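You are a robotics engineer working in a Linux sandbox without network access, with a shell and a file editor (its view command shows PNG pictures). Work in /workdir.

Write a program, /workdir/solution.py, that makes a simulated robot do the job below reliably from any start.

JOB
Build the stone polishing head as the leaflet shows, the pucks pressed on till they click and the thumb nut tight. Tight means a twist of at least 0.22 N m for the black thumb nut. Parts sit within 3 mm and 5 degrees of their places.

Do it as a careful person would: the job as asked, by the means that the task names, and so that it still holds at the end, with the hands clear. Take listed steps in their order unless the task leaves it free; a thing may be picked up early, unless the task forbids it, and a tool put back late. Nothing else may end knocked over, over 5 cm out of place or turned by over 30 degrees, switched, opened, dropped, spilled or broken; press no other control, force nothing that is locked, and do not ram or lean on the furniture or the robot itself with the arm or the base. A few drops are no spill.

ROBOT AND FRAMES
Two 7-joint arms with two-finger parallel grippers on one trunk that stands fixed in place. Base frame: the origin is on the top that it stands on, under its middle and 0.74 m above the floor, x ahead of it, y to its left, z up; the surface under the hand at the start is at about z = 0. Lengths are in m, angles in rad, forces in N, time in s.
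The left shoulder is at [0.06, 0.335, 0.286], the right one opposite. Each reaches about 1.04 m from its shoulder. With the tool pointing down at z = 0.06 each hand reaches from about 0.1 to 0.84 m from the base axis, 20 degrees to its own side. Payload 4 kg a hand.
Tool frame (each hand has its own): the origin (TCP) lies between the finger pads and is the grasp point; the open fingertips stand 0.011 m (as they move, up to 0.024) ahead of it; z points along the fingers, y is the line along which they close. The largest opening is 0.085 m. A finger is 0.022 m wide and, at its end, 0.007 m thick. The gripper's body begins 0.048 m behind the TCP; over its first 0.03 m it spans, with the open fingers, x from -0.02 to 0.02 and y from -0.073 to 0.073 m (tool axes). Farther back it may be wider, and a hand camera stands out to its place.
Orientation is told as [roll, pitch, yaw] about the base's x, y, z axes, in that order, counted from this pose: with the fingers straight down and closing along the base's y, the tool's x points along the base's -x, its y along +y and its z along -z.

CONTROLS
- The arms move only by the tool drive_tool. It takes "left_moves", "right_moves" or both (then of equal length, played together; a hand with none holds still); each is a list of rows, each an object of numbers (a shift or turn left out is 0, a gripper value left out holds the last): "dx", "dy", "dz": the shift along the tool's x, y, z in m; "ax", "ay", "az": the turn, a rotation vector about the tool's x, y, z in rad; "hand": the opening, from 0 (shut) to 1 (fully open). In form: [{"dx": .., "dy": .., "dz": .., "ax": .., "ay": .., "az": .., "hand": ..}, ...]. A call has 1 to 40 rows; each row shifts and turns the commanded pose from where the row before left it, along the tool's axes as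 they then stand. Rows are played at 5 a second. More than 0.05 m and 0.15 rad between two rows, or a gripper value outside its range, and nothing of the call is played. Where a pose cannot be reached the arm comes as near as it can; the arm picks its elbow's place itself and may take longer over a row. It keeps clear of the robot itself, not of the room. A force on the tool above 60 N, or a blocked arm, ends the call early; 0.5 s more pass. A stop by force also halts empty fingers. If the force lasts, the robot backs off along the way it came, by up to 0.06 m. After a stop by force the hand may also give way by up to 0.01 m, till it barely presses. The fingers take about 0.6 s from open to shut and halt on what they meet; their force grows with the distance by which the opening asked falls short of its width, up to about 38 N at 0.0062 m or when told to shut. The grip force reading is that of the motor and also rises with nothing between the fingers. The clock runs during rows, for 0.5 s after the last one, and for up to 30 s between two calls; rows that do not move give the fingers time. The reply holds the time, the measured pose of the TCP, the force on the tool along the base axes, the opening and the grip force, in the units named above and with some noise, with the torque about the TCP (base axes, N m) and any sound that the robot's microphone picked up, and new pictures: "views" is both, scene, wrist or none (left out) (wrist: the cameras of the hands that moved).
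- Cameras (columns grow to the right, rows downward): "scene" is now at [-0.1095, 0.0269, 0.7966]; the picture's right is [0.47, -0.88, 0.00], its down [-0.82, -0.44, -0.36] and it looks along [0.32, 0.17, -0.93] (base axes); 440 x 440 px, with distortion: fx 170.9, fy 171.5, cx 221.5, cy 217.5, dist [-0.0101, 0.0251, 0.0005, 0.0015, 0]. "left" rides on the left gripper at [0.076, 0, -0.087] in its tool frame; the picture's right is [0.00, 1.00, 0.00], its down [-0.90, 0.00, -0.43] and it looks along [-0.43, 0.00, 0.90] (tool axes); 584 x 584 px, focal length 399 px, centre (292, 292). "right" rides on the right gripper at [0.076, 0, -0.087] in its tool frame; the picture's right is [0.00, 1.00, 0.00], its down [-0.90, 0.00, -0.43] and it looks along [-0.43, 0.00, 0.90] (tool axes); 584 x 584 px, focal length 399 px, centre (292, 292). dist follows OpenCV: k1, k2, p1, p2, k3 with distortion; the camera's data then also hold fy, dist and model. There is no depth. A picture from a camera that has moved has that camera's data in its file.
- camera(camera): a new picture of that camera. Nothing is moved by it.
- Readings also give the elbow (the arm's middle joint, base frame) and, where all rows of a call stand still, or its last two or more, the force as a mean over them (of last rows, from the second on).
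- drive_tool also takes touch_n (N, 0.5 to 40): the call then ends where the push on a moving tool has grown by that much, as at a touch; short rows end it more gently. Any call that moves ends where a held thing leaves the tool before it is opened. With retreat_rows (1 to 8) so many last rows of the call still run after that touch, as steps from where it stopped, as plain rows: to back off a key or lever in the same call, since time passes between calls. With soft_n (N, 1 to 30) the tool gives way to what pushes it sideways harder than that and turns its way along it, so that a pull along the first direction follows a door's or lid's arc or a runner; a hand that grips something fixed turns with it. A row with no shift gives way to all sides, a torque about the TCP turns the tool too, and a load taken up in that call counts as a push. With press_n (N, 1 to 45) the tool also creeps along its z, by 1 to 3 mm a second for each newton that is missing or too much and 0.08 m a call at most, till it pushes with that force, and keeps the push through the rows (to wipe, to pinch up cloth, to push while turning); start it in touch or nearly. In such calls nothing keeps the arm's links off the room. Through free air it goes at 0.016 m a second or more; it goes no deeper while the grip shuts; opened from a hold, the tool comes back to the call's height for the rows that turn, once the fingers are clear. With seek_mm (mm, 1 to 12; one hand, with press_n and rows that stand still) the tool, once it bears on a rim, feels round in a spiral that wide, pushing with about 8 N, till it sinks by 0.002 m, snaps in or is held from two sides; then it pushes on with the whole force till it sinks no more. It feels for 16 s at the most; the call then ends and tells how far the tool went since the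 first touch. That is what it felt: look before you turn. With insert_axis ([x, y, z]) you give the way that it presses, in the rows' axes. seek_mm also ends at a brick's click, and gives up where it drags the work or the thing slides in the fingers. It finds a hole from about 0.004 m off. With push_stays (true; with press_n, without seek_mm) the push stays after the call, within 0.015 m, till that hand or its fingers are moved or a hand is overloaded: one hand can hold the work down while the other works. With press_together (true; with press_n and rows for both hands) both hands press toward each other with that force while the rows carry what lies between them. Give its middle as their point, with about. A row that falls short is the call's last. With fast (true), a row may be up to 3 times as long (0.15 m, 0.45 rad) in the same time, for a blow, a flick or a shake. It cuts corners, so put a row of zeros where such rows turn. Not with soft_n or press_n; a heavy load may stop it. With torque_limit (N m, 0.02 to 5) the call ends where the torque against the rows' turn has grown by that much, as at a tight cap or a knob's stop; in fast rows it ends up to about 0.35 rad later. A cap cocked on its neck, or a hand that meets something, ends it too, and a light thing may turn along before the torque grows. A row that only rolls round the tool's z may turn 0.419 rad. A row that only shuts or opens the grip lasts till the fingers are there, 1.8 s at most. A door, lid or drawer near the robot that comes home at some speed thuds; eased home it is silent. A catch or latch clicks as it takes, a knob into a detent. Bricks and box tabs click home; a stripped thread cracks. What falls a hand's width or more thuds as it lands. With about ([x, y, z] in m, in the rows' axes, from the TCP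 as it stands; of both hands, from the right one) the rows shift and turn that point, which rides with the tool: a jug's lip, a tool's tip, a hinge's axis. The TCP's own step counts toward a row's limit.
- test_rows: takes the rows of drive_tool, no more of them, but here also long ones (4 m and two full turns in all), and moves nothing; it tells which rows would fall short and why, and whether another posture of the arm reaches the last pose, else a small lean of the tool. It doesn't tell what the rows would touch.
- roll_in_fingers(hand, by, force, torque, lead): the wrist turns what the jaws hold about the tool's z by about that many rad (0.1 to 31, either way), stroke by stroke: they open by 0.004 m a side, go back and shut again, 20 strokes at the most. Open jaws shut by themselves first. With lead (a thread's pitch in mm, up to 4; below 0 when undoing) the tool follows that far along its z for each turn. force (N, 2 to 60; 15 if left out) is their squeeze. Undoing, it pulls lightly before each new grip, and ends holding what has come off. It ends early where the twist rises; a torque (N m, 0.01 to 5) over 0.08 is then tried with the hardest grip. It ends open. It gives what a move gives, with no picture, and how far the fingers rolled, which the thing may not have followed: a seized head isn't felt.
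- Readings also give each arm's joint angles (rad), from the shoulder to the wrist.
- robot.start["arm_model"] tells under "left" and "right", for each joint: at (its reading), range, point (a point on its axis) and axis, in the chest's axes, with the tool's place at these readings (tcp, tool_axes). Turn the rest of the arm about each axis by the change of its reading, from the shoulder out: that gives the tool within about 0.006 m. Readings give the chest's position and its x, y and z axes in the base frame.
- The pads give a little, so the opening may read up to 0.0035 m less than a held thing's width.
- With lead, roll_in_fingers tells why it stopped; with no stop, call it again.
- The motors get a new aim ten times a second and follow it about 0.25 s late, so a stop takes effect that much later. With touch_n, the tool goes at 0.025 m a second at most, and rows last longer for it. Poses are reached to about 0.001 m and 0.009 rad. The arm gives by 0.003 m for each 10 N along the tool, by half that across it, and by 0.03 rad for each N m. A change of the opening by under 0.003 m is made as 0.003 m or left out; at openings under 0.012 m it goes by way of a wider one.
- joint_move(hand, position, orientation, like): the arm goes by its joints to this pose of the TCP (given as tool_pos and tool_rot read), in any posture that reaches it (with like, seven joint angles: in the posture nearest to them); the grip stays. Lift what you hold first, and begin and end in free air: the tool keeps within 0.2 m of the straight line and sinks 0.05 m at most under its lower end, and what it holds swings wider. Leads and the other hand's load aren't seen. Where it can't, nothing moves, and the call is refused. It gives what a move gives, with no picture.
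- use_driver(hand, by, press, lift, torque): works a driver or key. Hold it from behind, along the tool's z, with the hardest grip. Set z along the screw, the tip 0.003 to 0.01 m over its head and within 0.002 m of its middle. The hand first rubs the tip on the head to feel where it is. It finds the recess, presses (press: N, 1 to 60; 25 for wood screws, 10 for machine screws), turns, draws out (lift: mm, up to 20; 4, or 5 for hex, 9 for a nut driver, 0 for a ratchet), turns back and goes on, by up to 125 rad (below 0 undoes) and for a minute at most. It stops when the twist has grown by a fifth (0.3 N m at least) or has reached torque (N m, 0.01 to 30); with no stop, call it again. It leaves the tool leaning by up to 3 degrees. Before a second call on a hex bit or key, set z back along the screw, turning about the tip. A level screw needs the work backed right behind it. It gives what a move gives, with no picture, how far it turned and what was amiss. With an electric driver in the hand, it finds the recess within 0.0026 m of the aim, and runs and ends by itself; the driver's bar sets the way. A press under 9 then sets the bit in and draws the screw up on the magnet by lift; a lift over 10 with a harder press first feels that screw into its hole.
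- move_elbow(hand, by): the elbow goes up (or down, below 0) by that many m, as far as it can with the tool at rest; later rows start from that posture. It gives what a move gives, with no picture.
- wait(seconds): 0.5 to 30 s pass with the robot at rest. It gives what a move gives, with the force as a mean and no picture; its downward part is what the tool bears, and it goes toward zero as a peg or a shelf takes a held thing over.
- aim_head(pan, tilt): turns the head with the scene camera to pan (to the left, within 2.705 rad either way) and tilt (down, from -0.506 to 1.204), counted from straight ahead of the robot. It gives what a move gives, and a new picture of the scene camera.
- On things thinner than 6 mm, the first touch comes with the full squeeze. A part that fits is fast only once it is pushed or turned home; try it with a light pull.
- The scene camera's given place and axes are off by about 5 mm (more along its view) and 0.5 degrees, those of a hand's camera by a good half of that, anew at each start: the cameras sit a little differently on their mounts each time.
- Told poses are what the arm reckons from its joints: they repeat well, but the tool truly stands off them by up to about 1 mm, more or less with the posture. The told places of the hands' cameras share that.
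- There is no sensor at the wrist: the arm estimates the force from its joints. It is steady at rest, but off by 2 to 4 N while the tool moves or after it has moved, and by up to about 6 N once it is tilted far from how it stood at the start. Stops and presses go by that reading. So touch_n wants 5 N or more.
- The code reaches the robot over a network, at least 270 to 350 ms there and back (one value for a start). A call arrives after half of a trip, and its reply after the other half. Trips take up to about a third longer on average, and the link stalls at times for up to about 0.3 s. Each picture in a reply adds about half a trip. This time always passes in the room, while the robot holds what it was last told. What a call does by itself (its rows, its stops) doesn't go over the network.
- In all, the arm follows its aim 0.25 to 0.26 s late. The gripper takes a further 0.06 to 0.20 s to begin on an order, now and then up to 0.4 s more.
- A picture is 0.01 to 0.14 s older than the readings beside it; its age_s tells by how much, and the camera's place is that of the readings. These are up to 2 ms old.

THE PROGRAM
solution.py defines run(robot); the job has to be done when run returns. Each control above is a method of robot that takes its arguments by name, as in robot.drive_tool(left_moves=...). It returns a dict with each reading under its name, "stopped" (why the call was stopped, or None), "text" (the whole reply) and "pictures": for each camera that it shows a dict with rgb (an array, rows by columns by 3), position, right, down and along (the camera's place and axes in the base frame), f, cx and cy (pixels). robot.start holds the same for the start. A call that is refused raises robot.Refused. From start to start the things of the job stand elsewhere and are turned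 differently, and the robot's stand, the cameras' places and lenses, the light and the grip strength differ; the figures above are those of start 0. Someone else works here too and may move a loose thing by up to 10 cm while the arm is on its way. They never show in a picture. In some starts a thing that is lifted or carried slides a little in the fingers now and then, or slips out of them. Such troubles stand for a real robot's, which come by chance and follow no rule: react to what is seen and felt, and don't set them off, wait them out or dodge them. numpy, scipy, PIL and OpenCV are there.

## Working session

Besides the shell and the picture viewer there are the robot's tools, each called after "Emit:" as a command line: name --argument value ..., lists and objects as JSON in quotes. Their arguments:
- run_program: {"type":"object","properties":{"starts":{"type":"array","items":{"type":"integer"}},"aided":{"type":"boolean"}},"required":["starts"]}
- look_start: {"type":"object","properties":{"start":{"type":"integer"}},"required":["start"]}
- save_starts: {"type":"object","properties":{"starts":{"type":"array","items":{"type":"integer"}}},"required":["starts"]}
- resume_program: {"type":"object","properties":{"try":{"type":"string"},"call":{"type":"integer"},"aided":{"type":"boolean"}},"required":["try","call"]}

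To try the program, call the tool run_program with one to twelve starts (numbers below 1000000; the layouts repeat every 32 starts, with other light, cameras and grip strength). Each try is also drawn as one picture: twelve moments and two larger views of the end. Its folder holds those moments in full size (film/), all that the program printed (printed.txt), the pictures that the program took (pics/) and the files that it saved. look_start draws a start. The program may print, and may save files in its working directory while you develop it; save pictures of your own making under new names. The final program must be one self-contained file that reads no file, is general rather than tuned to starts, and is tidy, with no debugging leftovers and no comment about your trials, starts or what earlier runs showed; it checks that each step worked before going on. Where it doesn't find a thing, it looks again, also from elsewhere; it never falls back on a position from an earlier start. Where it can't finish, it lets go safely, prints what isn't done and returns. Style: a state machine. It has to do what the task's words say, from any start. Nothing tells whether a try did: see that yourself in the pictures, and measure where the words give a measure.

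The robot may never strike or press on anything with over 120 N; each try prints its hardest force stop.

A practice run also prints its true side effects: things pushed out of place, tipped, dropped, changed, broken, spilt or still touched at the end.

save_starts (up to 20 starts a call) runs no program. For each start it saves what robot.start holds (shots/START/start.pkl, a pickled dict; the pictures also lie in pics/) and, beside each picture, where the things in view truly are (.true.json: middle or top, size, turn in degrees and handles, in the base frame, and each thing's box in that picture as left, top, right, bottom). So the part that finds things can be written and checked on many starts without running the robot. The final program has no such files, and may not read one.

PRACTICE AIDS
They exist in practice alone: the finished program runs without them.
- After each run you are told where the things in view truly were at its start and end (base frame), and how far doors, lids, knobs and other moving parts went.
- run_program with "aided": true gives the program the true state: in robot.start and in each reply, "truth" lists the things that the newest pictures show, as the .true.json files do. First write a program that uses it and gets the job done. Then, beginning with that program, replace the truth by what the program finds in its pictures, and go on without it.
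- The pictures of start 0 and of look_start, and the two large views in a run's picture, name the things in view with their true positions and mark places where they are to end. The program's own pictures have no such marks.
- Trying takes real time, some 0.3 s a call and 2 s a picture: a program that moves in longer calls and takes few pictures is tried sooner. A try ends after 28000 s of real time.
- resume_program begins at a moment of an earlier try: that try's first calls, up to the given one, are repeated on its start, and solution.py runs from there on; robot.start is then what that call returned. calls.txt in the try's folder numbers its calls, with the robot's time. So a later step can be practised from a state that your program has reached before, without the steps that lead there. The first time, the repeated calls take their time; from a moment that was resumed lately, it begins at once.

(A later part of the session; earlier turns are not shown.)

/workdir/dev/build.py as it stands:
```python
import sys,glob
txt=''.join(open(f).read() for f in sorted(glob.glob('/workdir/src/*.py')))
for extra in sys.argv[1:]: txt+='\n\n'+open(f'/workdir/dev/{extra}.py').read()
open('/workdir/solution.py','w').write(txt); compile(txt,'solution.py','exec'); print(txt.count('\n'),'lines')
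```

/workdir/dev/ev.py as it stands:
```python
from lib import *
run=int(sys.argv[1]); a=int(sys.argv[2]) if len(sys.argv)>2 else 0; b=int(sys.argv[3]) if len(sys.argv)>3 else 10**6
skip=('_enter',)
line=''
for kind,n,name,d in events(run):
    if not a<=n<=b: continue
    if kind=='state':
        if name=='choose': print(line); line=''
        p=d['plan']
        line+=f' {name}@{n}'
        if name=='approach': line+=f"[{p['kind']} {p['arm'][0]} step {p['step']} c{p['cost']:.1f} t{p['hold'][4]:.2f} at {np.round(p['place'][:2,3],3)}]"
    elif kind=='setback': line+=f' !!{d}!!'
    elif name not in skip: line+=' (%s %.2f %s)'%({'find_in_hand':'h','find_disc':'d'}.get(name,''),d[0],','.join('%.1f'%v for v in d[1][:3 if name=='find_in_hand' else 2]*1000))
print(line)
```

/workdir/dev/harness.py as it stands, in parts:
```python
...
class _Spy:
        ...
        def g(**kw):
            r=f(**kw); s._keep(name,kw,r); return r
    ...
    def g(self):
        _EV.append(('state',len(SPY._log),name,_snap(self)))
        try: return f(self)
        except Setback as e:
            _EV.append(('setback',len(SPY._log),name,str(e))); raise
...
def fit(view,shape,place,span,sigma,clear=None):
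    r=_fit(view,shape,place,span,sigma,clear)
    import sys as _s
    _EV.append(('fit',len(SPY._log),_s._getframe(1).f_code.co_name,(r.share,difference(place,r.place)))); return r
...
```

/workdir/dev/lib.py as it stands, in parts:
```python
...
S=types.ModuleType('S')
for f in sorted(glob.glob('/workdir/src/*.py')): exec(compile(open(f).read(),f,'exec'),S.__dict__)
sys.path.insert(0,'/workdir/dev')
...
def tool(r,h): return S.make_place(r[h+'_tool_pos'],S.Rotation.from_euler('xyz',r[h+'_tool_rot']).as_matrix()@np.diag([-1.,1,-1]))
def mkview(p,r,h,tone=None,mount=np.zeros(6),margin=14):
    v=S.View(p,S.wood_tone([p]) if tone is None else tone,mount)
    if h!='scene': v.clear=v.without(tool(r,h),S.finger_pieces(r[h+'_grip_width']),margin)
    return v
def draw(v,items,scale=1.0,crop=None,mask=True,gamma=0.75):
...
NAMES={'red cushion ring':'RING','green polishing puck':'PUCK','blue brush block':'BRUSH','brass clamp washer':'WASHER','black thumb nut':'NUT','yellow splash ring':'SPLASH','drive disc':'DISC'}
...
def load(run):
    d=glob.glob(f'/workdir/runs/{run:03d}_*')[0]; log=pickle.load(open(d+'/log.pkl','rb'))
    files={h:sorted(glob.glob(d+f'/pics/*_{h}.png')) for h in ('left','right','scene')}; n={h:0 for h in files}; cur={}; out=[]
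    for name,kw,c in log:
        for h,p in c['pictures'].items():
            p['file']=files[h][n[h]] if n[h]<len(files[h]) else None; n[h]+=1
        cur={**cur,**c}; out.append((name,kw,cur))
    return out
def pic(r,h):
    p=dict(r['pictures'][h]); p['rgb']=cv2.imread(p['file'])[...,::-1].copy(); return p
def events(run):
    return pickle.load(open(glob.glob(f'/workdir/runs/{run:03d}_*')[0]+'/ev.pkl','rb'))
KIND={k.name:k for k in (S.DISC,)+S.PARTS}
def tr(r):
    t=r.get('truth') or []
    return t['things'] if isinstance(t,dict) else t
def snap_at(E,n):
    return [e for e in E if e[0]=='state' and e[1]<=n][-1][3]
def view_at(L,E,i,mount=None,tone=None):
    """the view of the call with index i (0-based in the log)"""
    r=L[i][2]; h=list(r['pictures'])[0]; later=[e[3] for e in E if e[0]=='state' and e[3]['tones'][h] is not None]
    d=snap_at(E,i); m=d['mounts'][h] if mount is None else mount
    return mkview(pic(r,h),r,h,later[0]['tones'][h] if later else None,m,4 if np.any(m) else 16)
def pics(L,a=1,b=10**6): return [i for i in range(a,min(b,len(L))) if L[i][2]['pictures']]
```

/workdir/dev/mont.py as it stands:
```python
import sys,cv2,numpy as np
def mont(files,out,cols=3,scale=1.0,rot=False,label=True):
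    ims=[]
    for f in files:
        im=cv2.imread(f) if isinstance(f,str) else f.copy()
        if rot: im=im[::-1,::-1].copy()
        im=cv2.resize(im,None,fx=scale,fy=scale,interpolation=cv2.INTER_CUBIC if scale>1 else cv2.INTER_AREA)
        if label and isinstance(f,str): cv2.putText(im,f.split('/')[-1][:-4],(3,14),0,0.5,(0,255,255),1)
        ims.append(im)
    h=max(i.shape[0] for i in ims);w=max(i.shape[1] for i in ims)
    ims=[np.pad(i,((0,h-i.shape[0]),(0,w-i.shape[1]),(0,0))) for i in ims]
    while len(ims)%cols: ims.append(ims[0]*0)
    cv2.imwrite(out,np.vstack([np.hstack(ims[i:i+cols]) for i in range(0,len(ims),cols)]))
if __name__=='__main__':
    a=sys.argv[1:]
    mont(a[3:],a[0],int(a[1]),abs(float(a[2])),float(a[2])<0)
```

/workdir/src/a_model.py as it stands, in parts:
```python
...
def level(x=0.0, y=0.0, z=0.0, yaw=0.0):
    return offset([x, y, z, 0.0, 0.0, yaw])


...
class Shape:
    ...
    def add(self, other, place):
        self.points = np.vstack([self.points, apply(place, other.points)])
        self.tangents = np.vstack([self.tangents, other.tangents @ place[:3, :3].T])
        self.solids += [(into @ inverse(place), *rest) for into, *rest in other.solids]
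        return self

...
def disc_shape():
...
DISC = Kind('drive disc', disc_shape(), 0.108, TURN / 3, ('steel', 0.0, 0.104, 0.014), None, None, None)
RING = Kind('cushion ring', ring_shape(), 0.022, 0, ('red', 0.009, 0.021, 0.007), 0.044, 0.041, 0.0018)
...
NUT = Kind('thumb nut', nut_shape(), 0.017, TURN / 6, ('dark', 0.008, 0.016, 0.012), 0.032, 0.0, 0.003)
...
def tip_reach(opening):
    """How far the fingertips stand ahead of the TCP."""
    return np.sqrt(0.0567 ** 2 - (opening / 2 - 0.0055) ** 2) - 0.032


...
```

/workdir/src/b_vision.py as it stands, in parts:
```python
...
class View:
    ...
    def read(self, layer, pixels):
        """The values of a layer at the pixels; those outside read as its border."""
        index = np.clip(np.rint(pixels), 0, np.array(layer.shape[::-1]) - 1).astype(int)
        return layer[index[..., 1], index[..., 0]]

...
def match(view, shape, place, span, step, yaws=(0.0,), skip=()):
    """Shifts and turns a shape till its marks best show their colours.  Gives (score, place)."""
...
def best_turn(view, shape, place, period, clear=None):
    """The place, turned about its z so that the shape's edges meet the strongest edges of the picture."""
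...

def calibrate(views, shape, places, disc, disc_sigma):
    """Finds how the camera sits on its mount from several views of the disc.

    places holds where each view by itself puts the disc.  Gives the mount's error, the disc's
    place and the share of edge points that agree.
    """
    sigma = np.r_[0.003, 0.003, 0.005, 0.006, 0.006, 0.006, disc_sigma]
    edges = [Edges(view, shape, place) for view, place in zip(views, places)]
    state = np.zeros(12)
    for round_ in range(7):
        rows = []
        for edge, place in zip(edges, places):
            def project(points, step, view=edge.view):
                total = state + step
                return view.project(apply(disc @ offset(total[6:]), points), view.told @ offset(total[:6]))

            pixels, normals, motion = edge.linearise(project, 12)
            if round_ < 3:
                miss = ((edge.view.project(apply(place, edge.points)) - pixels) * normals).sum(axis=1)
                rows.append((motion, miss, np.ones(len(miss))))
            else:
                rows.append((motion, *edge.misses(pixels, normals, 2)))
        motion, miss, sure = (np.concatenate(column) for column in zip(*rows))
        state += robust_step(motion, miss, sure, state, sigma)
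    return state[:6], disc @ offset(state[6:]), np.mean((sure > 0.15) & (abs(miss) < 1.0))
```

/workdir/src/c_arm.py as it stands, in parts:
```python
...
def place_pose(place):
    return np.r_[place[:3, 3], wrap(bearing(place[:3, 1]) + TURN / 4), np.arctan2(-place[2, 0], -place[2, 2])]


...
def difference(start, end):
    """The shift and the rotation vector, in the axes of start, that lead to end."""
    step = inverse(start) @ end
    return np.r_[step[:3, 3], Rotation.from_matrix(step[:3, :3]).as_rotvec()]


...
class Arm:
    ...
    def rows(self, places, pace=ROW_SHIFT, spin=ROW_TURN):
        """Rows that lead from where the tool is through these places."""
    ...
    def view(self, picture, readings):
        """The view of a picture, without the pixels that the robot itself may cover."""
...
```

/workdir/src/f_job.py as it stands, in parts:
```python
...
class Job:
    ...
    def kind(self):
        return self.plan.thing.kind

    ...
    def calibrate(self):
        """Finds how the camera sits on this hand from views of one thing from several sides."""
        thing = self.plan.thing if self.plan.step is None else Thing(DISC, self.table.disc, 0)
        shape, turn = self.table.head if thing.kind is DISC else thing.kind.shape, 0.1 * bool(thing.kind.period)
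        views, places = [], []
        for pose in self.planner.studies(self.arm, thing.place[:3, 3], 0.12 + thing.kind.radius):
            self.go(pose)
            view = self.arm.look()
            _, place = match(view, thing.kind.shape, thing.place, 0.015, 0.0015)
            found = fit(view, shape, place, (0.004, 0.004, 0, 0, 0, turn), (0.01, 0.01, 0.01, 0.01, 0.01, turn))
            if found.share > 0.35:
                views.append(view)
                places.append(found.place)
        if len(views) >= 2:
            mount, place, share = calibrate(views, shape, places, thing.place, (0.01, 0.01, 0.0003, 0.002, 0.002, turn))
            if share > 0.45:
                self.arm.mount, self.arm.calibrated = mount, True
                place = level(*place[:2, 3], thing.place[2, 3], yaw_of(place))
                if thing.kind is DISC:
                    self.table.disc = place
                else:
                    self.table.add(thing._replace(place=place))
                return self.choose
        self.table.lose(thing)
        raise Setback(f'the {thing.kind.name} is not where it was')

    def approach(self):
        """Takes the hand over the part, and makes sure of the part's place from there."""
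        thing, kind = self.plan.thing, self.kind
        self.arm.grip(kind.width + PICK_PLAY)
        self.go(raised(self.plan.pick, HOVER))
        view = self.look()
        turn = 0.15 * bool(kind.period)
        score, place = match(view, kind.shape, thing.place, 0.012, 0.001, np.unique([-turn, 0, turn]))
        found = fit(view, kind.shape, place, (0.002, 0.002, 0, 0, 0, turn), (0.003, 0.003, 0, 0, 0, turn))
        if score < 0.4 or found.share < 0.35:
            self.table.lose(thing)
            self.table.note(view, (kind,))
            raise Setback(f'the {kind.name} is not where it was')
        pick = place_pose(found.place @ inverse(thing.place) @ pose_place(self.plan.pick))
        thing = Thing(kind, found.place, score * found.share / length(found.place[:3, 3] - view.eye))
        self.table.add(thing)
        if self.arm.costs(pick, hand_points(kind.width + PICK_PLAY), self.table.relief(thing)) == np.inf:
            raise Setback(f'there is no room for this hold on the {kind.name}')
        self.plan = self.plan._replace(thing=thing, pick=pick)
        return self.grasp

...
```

View /workdir/dev/m.png

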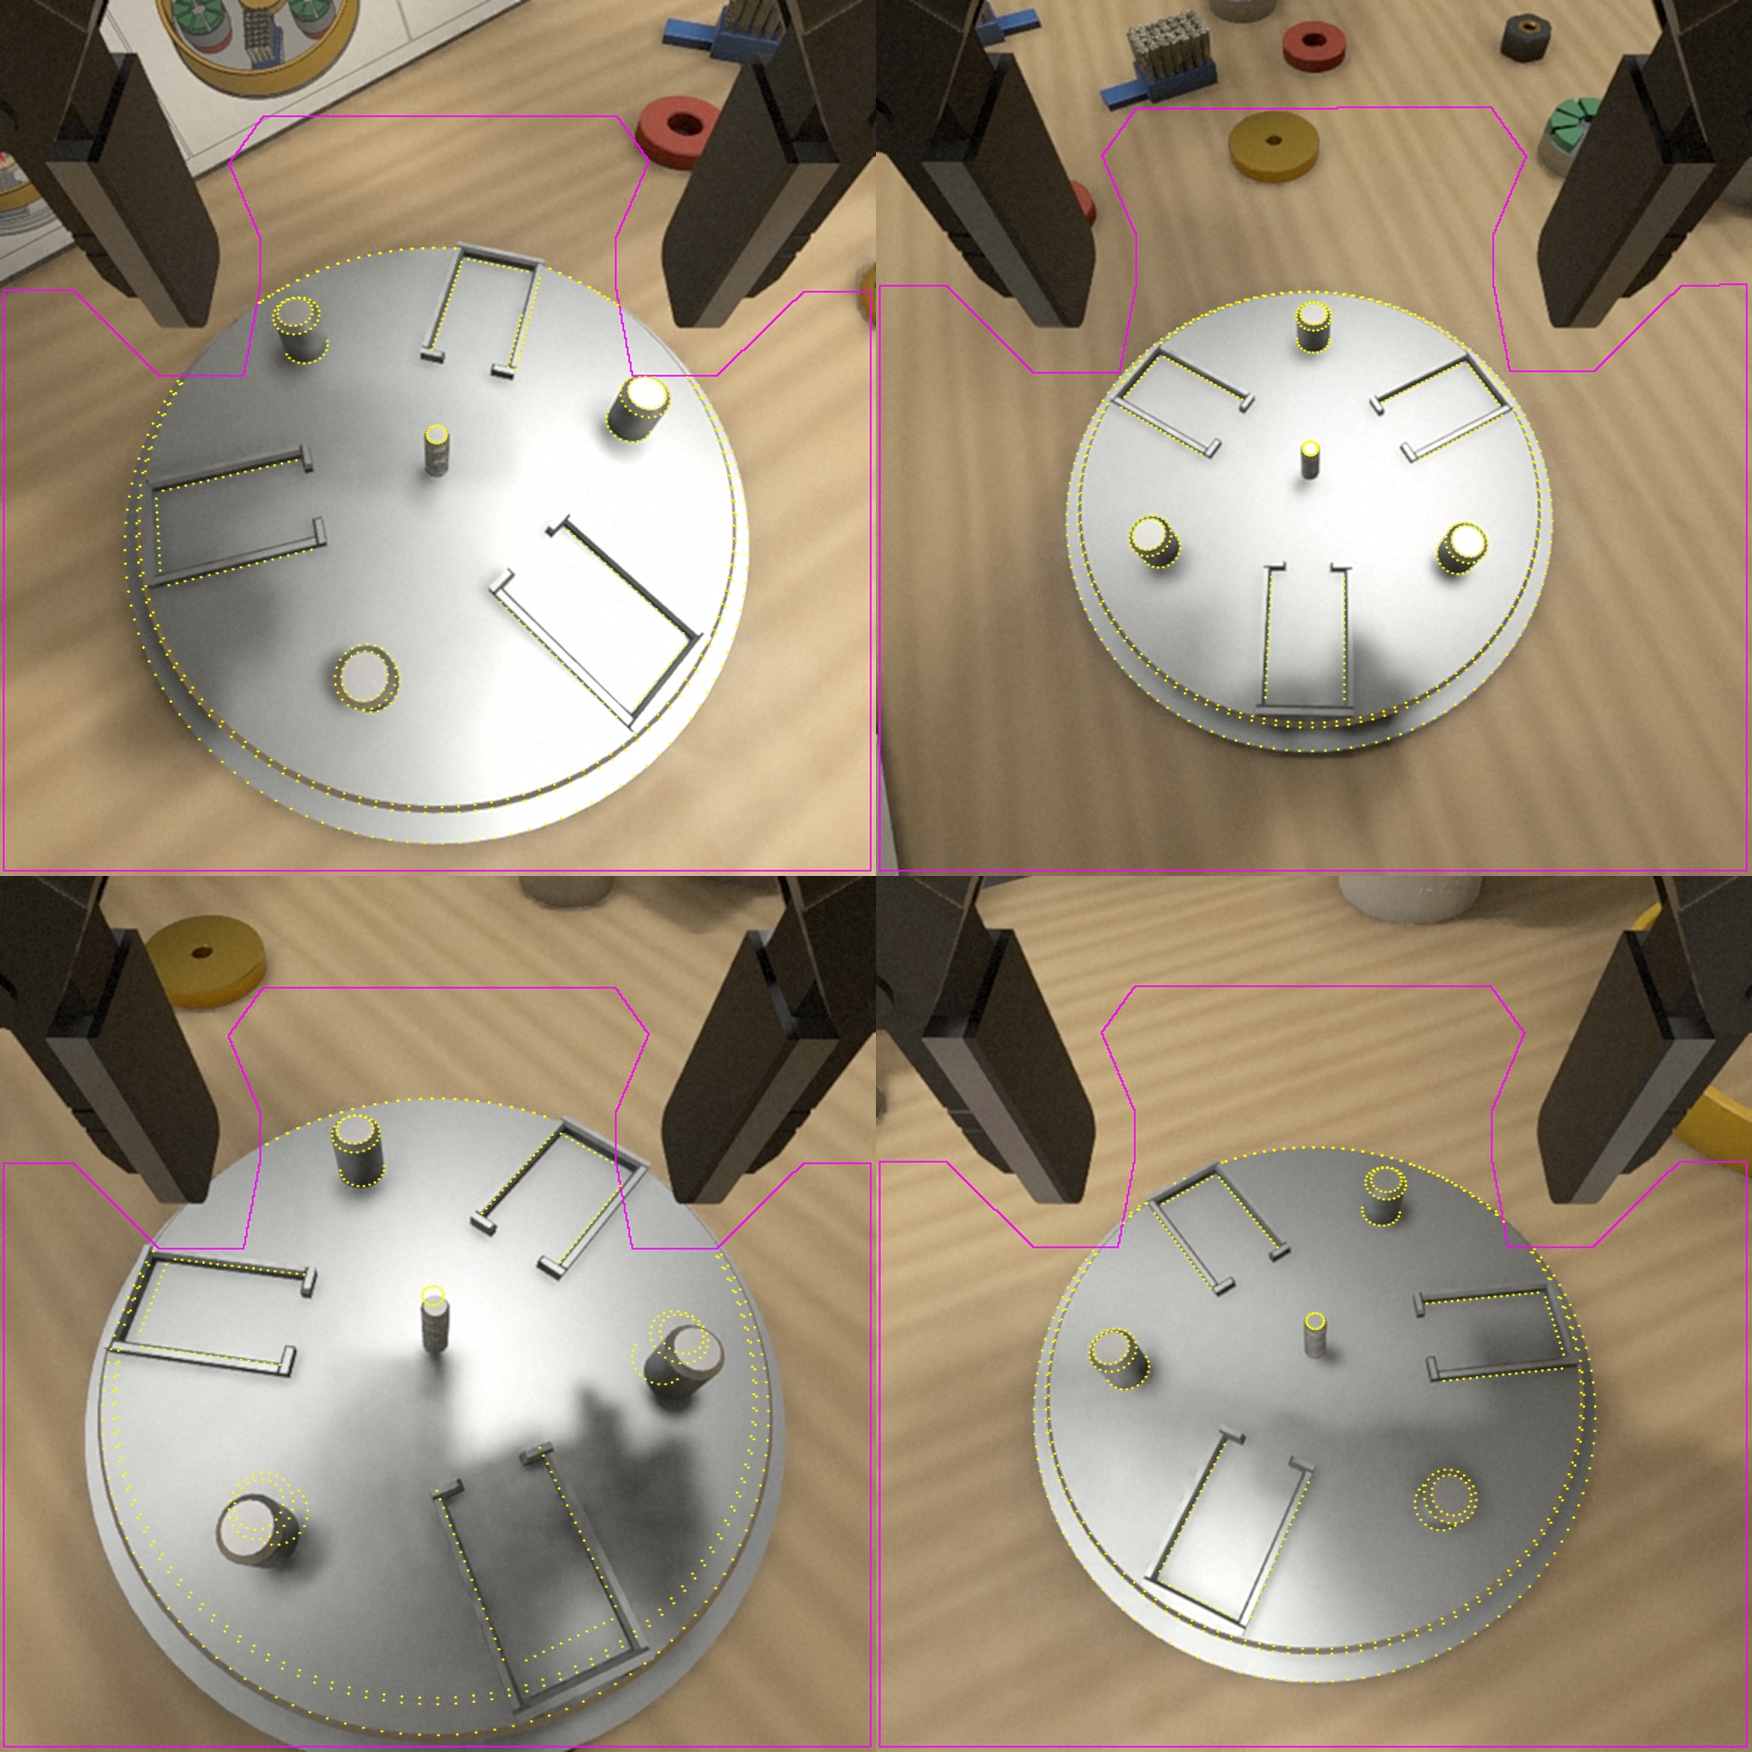

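```bash
cd /workdir && cat > dev/ed.py <<'E'
import glob
def sub(old,new,count=1):
    hits=[f for f in glob.glob('/workdir/src/*.py') if old in open(f).read()]
    assert len(hits)==1,(hits,old[:80]); t=open(hits[0]).read(); assert count!=1 or t.count(old)==1,('many',old[:80])
    open(hits[0],'w').write(t.replace(old,new))
def between(start,end,new):
    hits=[f for f in glob.glob('/workdir/src/*.py') if start in open(f).read()]
    assert len(hits)==1,(hits,start); t=open(hits[0]).read(); a=t.index(start); b=t.index(end,a+len(start)) if end else len(t)
    open(hits[0],'w').write(t[:a]+new+t[b:])
E
cd dev && python3 - <<'E'
from ed import *
sub('''def calibrate(views''','''def fit_at_any_depth(view, kind, shape, place):
    """Fits a thing in the view of a camera that may sit a centimetre off along its axis."""
    turn, fits = 0.1 * bool(kind.period), []
    for depth in np.linspace(-0.012, 0.012, 7):
        _, start = match(view, kind.shape, level(*depth * view.place[:3, 2]) @ place, 0.012, 0.0015)
        fits.append(fit(view, shape, start, (0.003, 0.003, 0, 0, 0, turn), (0.01, 0.01, 0.01, 0.01, 0.01, turn)))
    return max(fits, key=lambda found: found.share)


def calibrate(views''')
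sub('''            _, place = match(view, thing.kind.shape, thing.place, 0.015, 0.0015)
            found = fit(view, shape, place, (0.004, 0.004, 0, 0, 0, turn), (0.01, 0.01, 0.01, 0.01, 0.01, turn))
            if found.share > 0.35:''','''            found = fit_at_any_depth(view, thing.kind, shape, thing.place)
            if found.share > 0.45:''')
sub('''        found = fit(view, kind.shape, place, (0.002, 0.002, 0, 0, 0, turn), (0.003, 0.003, 0, 0, 0, turn))
''','''        if kind is NUT:
            place = best_turn(view, kind.shape, place, kind.period)
        found = fit(view, kind.shape, place, (0.002, 0.002, 0, 0, 0, turn), (0.003, 0.003, 0, 0, 0, turn))
''')
E
cat > t2.py <<'E'
from lib import *
import time
L=load(9);E=events(9); D=snap_at(E,23)['disc']; ims=[];vs=[];ps=[]
for i in pics(L,22):
    v=view_at(L,E,i); t0=time.time(); g=S.fit_at_any_depth(v,S.DISC,S.DISC.shape,D)
    print(i,round(g.share,2),S.difference(D,g.place)*1000,time.time()-t0);vs.append(v);ps.append(g.place)
m,pl,sh=S.calibrate(vs,S.DISC.shape,ps,D,(0.01,0.01,0.0003,0.002,0.002,.1)); print(m*1000,sh,S.difference(D,pl)*1000,pl[:3,3])
E
python3 t2.py; python3 build.py harness
```

```text
25 0.78 [-0.804   1.8616  7.4422  4.9811  2.6274 -4.6355] 0.8992524147033691
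27 0.79 [ 3.6384  2.5013  7.198  -2.6355 -3.274  -5.6432] 0.7043709754943848
29 0.82 [ 4.0405  1.6042  7.3184 -2.6494 -7.4753 -5.3486] 1.0663342475891113
32 0.82 [ 4.2957 -2.7298  7.1102 -8.2693 -2.6243 -7.4148] 0.7750873565673828
[ 1.0312 -1.1719  7.9049 -4.8198 -4.7466 -0.9426] 0.7954294139329156 [ 1.5928 -0.5139  0.0336 -1.719   0.2624 -7.0028] [0.3327 0.1199 0.    ]
1607 lines
```

Emit:
run_program --starts '[18]' --aided true

```text
start 18: the program ran to its end; ended at 209 s after 71 calls; force stops 0; side effects: none; picture: runs/010_start18/film.png
truly, at the start (base frame, m): drive disc middle [0.332, 0.121, 0.022], turned 159.0 degrees; red cushion ring middle [0.414, -0.085, 0.005], turned 87.0 degrees; red cushion ring middle [0.222, -0.182, 0.005], turned -24.0 degrees; red cushion ring middle [0.071, -0.224, 0.005], turned -115.0 degrees; blue brush block middle [0.453, -0.165, 0.017], turned -142.0 degrees; blue brush block middle [0.332, -0.181, 0.017], turned -171.0 degrees; blue brush block middle [0.434, -0.277, 0.017], turned 6.0 degrees; brass clamp washer middle [0.279, -0.097, 0.005], turned 153.0 degrees; yellow splash ring middle [0.286, 0.439, 0.014], turned -125.0 degrees; green polishing puck middle [0.1, -0.033, 0.011], turned -165.0 degrees; green polishing puck middle [0.252, -0.256, 0.011], turned 170.0 degrees; green polishing puck middle [0.297, -0.334, 0.011], turned -91.0 degrees; black thumb nut middle [0.082, -0.14, 0.008], turned -32.0 degrees; polishing head leaflet middle [0.628, 0.066, 0.133], turned -84.0 degrees; blue lens middle [0.364, -0.525, 0.013], turned -90.0 degrees; white reflector middle [0.292, -0.525, 0.015], turned -90.0 degrees
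truly, at the end (base frame, m): drive disc middle [0.332, 0.121, 0.022], turned 159.0 degrees; red cushion ring middle [0.309, 0.058, 0.037], turned 127.0 degrees; red cushion ring middle [0.201, -0.086, 0.005], turned -39.0 degrees; red cushion ring middle [0.071, -0.224, 0.005], turned -115.0 degrees; blue brush block middle [0.453, -0.165, 0.017], turned -142.0 degrees; blue brush block middle [0.332, -0.181, 0.017], turned -171.0 degrees; brass clamp washer middle [0.279, -0.097, 0.005], turned 153.0 degrees; yellow splash ring middle [0.286, 0.439, 0.014], turned -125.0 degrees; green polishing puck middle [0.1, -0.033, 0.011], turned -165.0 degrees; green polishing puck middle [0.252, -0.256, 0.011], turned 170.0 degrees; green polishing puck middle [0.297, -0.334, 0.011], turned -91.0 degrees; black thumb nut middle [0.082, -0.14, 0.008], turned -32.0 degrees; green lamp board middle [0.22, -0.525, 0.012], turned -90.0 degrees; white reflector middle [0.292, -0.525, 0.015], turned -90.0 degrees; parts rest middle [0.292, -0.525, 0.005], turned -90.0 degrees; blue lens middle [0.364, -0.525, 0.013], turned -90.0 degrees
   check cushion ring 0.33 [-1.4  0.2]
approach: the cushion ring is not where it was
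Not done: cushion ring, cushion ring, puck, puck, puck, brush block, brush block, brush block, washer, thumb nut, splash ring
calls 72 pics 25 cpu 29
```

```bash
cd /workdir/dev && cat > show.py <<'E'
"""show.py run from to [cols scale px]: pictures with the job's beliefs drawn in"""
from lib import *
run,a,b=map(int,sys.argv[1:4]); cols=int(sys.argv[4]) if len(sys.argv)>4 else 3; sc=float(sys.argv[5]) if len(sys.argv)>5 else 1.0; px=int(sys.argv[6]) if len(sys.argv)>6 else 0
L=load(run);E=events(run); ims=[]; ST=[e for e in E if e[0]=='state']
for i in pics(L,a,b+1):
    r=L[i][2]; h=list(r['pictures'])[0]; v=view_at(L,E,i); cur=[e for e in ST if e[1]<=i][-1]; nxt=([e for e in ST if e[1]>i] or [cur])[0][3]; d=cur[3]; items=[]
    if nxt['disc'] is not None:
        head=S.disc_shape()
        for k,st in enumerate(S.STEPS):
            if k not in nxt['todo']: head.add(st.kind.shape,st.site)
        items.append((head,nxt['disc']))
    c=None
    if d['held'] is not None:
        hp=tool(r,h)@(nxt['held'] if nxt['held'] is not None else d['held']); items.append((KIND[d['plan']['kind']].shape,hp)); c=tool(r,h)[:3,3]
    else: items+=[(KIND[n].shape,p) for n,p,w in nxt['things']]
    if c is None: c=tool(r,h)[:3,3]-[0,0,0.05]
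    im=draw(v,items,sc,(c,px) if px else None); cv2.putText(im,f'{i} {cur[2]}',(3,16),0,0.6,(0,255,255),2); ims.append(im)
mont(ims,'m.png',cols)
E
python3 ev.py 10; python3 show.py 10 35 80 4 1.7 260
```

```text
 survey@1
 choose@21 calibrate@22 ( 0.43 2.0,-0.8) ( 0.78 -1.4,0.2) ( 0.44 -2.3,4.0) ( 0.30 0.9,-0.7) ( 0.22 1.7,1.6) ( 0.21 1.2,3.7) ( 0.20 -0.2,-2.9) ( 0.78 -1.2,-0.8) ( 0.78 1.0,1.2) ( 0.57 0.8,2.0) ( 0.40 2.1,-0.7) ( 0.29 4.6,-1.4) ( 0.27 -3.6,2.8) ( 0.19 -4.0,2.9) ( 0.44 -1.9,-1.2) ( 0.81 1.7,1.4) ( 0.41 0.3,2.8) ( 0.25 1.9,-1.5) ( 0.22 0.1,2.2) ( 0.17 -1.4,3.6) ( 0.17 -1.8,1.7) ( 0.50 -1.1,2.6) ( 0.81 0.8,1.3) ( 0.55 2.8,-1.1) ( 0.38 -1.3,1.8) ( 0.25 0.6,3.2) ( 0.22 -2.0,-2.2) ( 0.21 -1.5,1.7)
 choose@33 approach@33[cushion ring r step 2 c0.0 t0.00 at [ 0.413 -0.088]] ( 0.70 1.9,0.9) grasp@37 carry@41 align@44 (h 0.39 -0.8,-0.1,0.2) (h 0.69 -2.0,0.5,3.2) (d 0.77 0.6,0.1) (h 0.72 -0.7,-0.1,-0.1) (h 0.70 -0.6,-0.1,-0.1) (d 0.78 -0.3,-0.2) (h 0.72 0.3,0.1,-0.1) (h 0.72 0.4,0.1,-0.2) (d 0.75 0.2,0.1) insert@51 release@52 check@54 (d 0.75 -0.3,0.1) ( 0.33 -1.4,0.2)
 choose@55 calibrate@58 ( 0.26 2.2,2.9) ( 0.30 0.3,2.5) ( 0.41 -0.6,3.7) ( 0.72 -1.1,-0.7) ( 0.72 1.3,1.2) ( 0.38 1.9,3.4) ( 0.37 -1.5,-2.3) ( 0.38 -0.7,1.2) ( 0.40 0.1,0.4) ( 0.52 -1.5,2.3) ( 0.55 -1.1,2.0) ( 0.65 1.6,0.5) ( 0.47 2.7,0.5) ( 0.41 0.8,2.2) ( 0.28 2.6,-2.8) ( 0.28 3.1,-1.2) ( 0.32 1.4,1.1) ( 0.38 -0.2,2.7) ( 0.69 1.0,-0.6) ( 0.34 2.9,0.9) ( 0.22 -0.0,0.3) ( 0.23 -4.5,-2.0) ( 0.22 -3.6,-1.0) ( 0.39 -2.6,-1.7) ( 0.69 1.3,1.9) ( 0.69 -1.0,-0.3) ( 0.45 -0.9,-2.2) ( 0.36 1.8,1.9)
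 choose@68 approach@68[cushion ring l step 0 c0.0 t0.00 at [ 0.217 -0.185]] ( 0.16 -0.2,-0.3) !!the cushion ring is not where it was!! recover@72 give_up@72
```

View /workdir/dev/m.png

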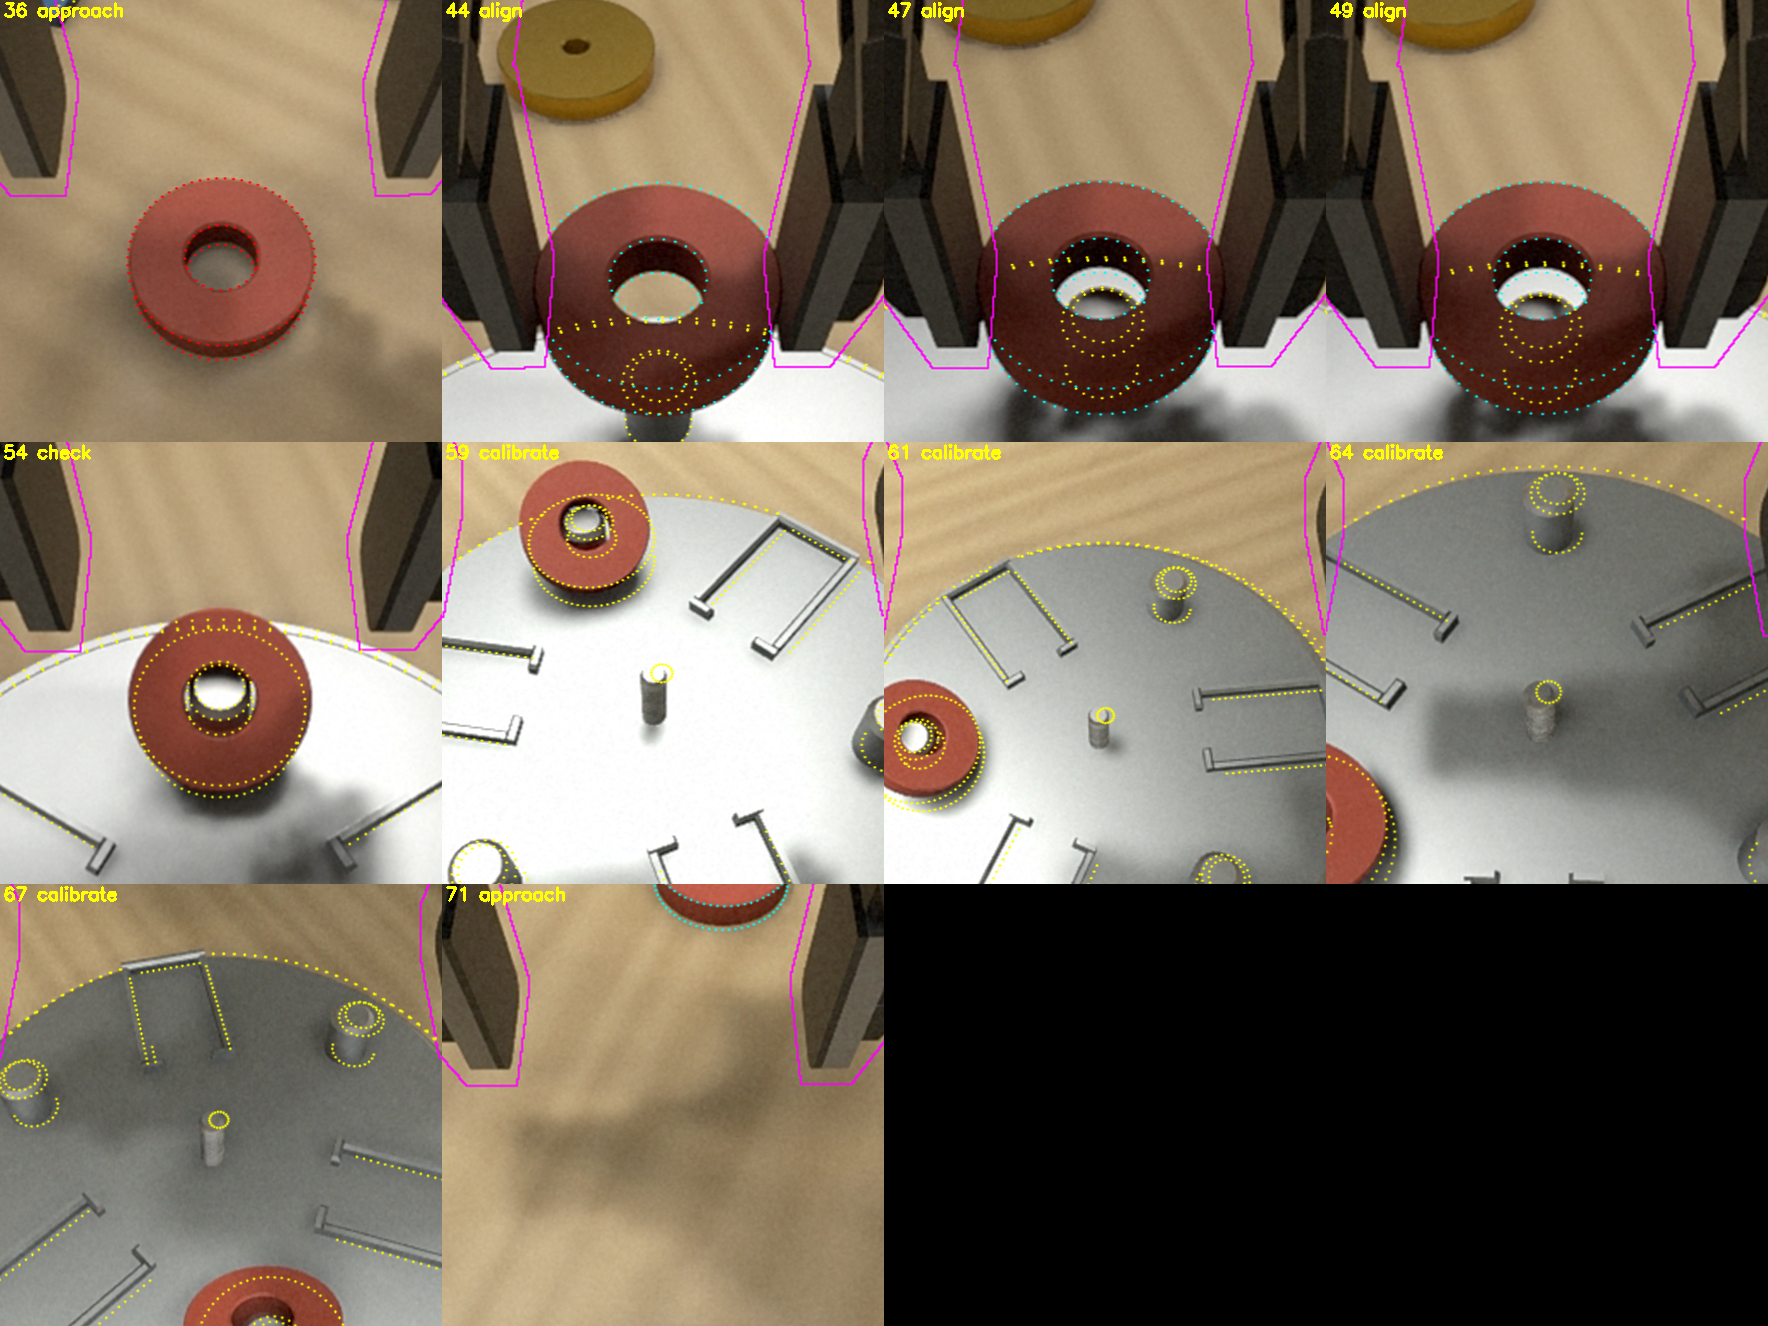

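```bash
cd /workdir/dev && cat > calls.py <<'E'
from lib import *
run,a,b=map(int,sys.argv[1:4]); L=load(run); E=events(run); ST=[e for e in E if e[0]=='state']
for i in range(a,min(b+1,len(L))):
    n,kw,r=L[i]; st=[e for e in ST if e[1]<=i][-1]
    h=kw.get('hand') or ('left' if 'left_moves' in kw else 'right'); rows=kw.get(h+'_moves',[])
    o={k:v for k,v in kw.items() if not k.endswith('_moves') and k not in('hand','like','orientation','position')}
    tool_=tool(r,h); near=[t for t in tr(r) if t['name'] in NAMES and t['name']!='drive disc' and np.hypot(*(np.array(t['centre'][:2])-tool_[:2,3]))<(0.13 if 'splash' in t['name'] else 0.035)]
    print(i,st[2],n[:5],h[0],len(rows),o or '',('g%.1f'%(rows[0]['hand']*85) if rows and 'hand' in rows[0] else ''),'t%.0f'%r['clock'],np.round(S.place_pose(tool_)*[1e3,1e3,1e3,1,1],2).tolist(),'F',r[h+'_ft_force'],'Tz',r[h+'_torque'][2],'w%.1f'%(r[h+'_grip_width']*1e3),(r.get('stopped') or '')[:110],[l for l in r['text'].split('\n') if 'heard' in l or 'out of reach' in l] or '',
      [(t['name'][-5:],t['centre'],t['yaw'],t['tilt']) for t in near] if r['pictures'] else '')
E
python3 calls.py 10 36 54
```

```text
36 approach drive r 1 {'views': 'wrist'}  t136 [412.9, -87.4, 73.3, 0.52, 0.0] F [-0.1, 0.7, 2.0] Tz 0.23 w56.0   [(' ring', [0.414, -0.085, 0.005], 87.0, 0)]
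37 grasp drive r 2   t138 [415.3, -85.4, 64.3, 0.52, 0.0] F [0.2, 0.7, 0.5] Tz 0.13 w56.0   
38 grasp drive r 11 {'touch_n': 8.0}  t141 [415.2, -85.7, 27.4, 0.52, 0.0] F [-0.5, -0.1, 2.0] Tz 0.37 w56.0   
39 grasp drive r 2   t142 [414.5, -85.7, 24.2, 0.52, 0.0] F [-0.5, 0.0, 2.0] Tz 0.3 w56.0   
40 grasp drive r 1  g41.0 t144 [414.4, -85.7, 24.3, 0.52, -0.01] F [-0.6, 0.1, 1.8] Tz 0.27 w42.9   
41 carry drive r 3   t145 [414.1, -85.9, 43.8, 0.52, -0.01] F [0.8, 1.3, -1.4] Tz 0.04 w42.9   
42 carry drive r 2   t146 [414.7, -86.4, 86.4, 0.52, -0.01] F [0.5, 0.3, -0.8] Tz -0.01 w42.9   
43 carry drive r 7   t149 [308.1, 55.5, 84.9, 1.2, 0.0] F [0.1, -0.3, -0.3] Tz 0.02 w42.9   
44 align drive r 1 {'views': 'wrist'}  t150 [308.3, 55.2, 85.1, 1.2, -0.0] F [0.2, -0.3, -0.2] Tz 0.02 w42.9   [(' ring', [0.308, 0.055, 0.066], 126.0, 1)]
45 align drive r 2   t151 [307.8, 56.8, 86.2, 1.2, -0.04] F [1.0, 0.5, -0.8] Tz 0.0 w42.9   
46 align drive r 3   t153 [309.2, 57.0, 67.6, 1.2, -0.04] F [-0.2, 1.0, 2.3] Tz 0.22 w42.9   
47 align drive r 1 {'views': 'wrist'}  t154 [309.2, 57.1, 68.0, 1.2, -0.04] F [-0.3, 1.0, 2.4] Tz 0.21 w42.9   [(' ring', [0.309, 0.058, 0.049], 126.0, 2)]
48 align drive r 2   t155 [308.2, 56.6, 68.9, 1.2, -0.04] F [-0.4, 0.5, 1.4] Tz 0.12 w42.9   
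49 align drive r 1 {'views': 'wrist'}  t156 [308.2, 56.6, 68.8, 1.2, -0.04] F [-0.4, 0.5, 1.4] Tz 0.11 w42.9   [(' ring', [0.308, 0.057, 0.05], 126.0, 2)]
50 align drive r 2   t158 [308.3, 57.6, 68.5, 1.2, -0.05] F [-0.3, 0.0, 0.7] Tz 0.12 w42.9   
51 insert drive r 15 {'touch_n': 8.0}  t161 [308.7, 58.1, 54.5, 1.2, -0.05] F [0.1, 0.5, 2.5] Tz 0.03 w43.5 stopped in row 10 (right hand): the force on the tool changed by as much as was asked; the commanded pose now   
52 release drive r 1  g51.0 t162 [309.1, 57.0, 54.5, 1.2, -0.05] F [-0.1, 0.9, 1.0] Tz 0.02 w51.2   
53 release drive r 5   t164 [308.5, 56.8, 104.6, 1.2, -0.05] F [-0.2, 1.0, -1.7] Tz 0.04 w51.2   
54 check drive r 1 {'views': 'wrist'}  t165 [308.4, 56.7, 104.3, 1.2, -0.05] F [-0.1, 1.0, -1.7] Tz 0.05 w51.2   [(' ring', [0.309, 0.058, 0.037], 127.0, 32)]
```

```bash
cd /workdir/dev && cat > t3.py <<'E'
from lib import *
ims=[]
L=load(7); m7=np.array([-3.1905,-0.1285,-3.1654,-0.2679,3.0766,0.8349])/1000
for i in pics(L,20,28)[-2:-1]:
    r=L[i][2]; v=mkview(pic(r,'left'),r,'left',None,m7,4); t=tool(r,'left'); p=S.level(*t[:2,3],t[2,3]-0.002-S.tip_reach(.044)); print(r['left_grip_width'])
    ims.append(draw(v,[(S.RING.shape,p)],4.5,(p[:3,3]+[0,0,.005],190),mask=False,gamma=.5))
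L=load(10);E=events(10); i=44; r=L[i][2]; v=view_at(L,E,i); p=tool(r,'right')@snap_at(E,i)['held']
ims.append(draw(v,[(S.RING.shape,p)],4.5,(p[:3,3]+[0,0,.005],190),mask=False,gamma=.5))
mont(ims,'m.png',2)
E
python3 t3.py
```

```text
0.0376
```

View /workdir/dev/m.png

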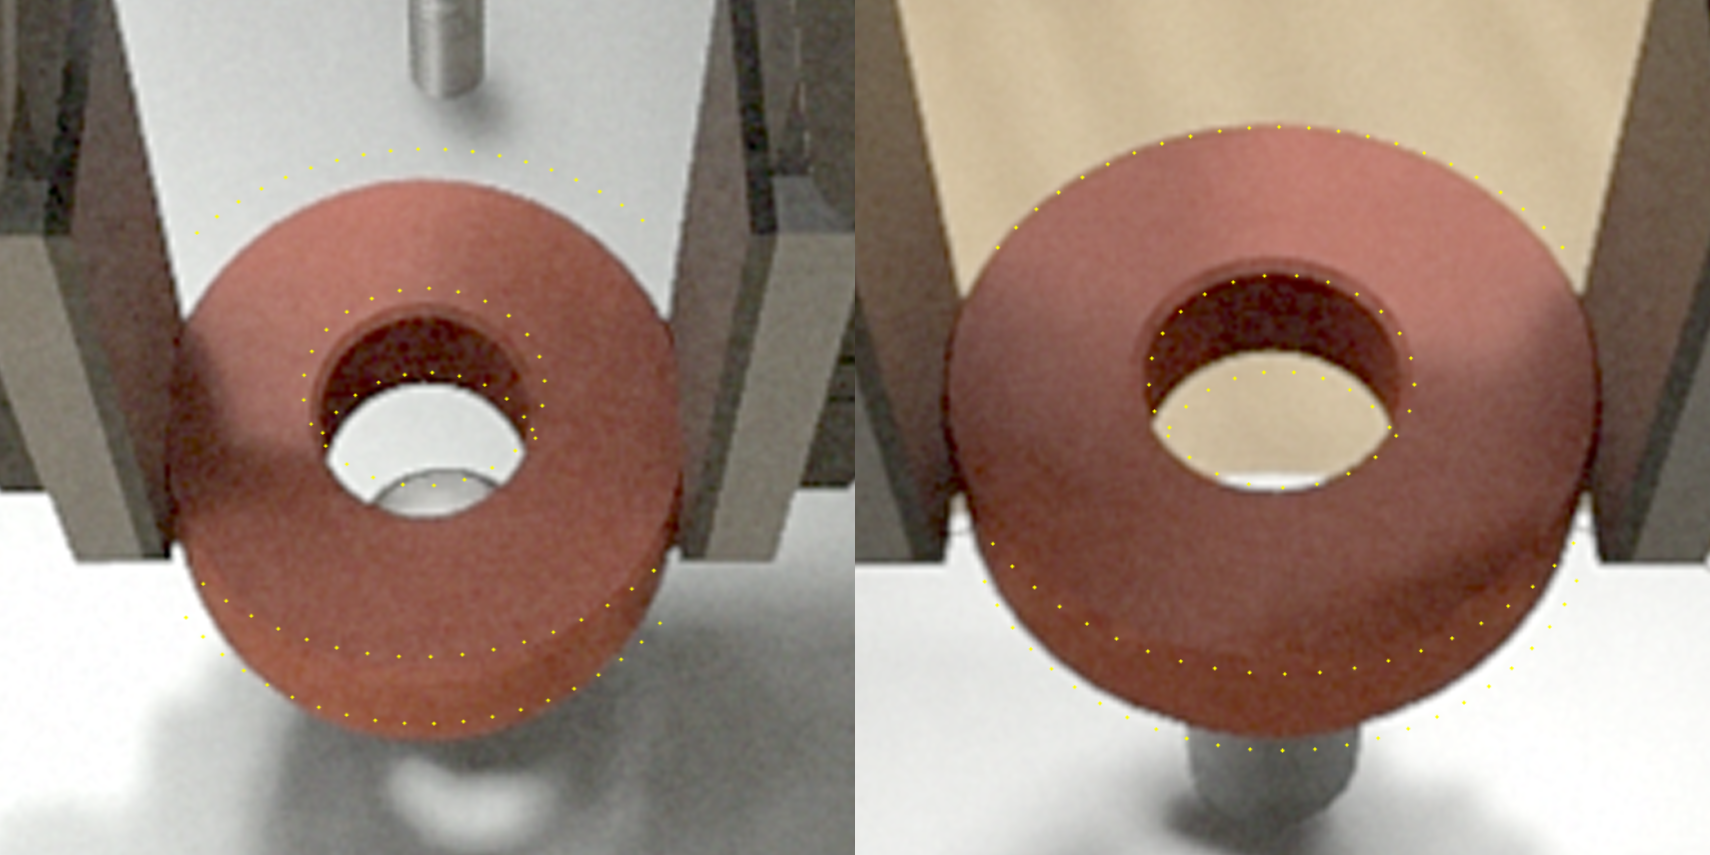

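```bash
cd /workdir/dev && cat > t3.py <<'E'
from lib import *
ims=[]
L=load(7); m7=np.array([-3.1905,-0.1285,-3.1654,-0.2679,3.0766,0.8349])/1000
for i in pics(L,30):
    r=L[i][2]; v=mkview(pic(r,'left'),r,'left',None,m7,4); t=tool(r,'left'); 
    print(i,r['left_grip_width'],round(t[2,3],3),end=' | ')
    w=r['left_grip_width']; held=abs(t[2,3]-0.075)>0.003 and abs(t[2,3]-0.1)>0.003
    c=t[:3,3]-[0,0,0.015] if held else np.r_[t[:2,3],0.01 if t[2,3]<0.09 else 0.035]
    im=draw(v,[],2.0,(c,290 if held else 290),mask=False,gamma=.55); cv2.putText(im,str(i),(3,20),0,.7,(0,255,255),2); ims.append((i,im))
pickle.dump(ims,open('/tmp/ims.pkl','wb'))
mont([im for i,im in ims],'m.png',6,0.55)
E
python3 t3.py
```

```text
31 0.0563 0.1 | 34 0.0704 0.076 | 40 0.0496 0.071 | 41 0.0496 0.07 | 49 0.0624 0.086 | 52 0.0483 0.061 | 58 0.028 0.047 | 59 0.028 0.046 | 64 0.0397 0.095 | 67 0.0755 0.071 | 73 0.0552 0.064 | 74 0.0552 0.063 | 78 0.0675 0.1 | 81 0.0509 0.074 | 87 0.0333 0.076 | 88 0.0333 0.075 | 92 0.0499 0.064 | 94 0.0496 0.062 | 96 0.0483 0.06 | 
```

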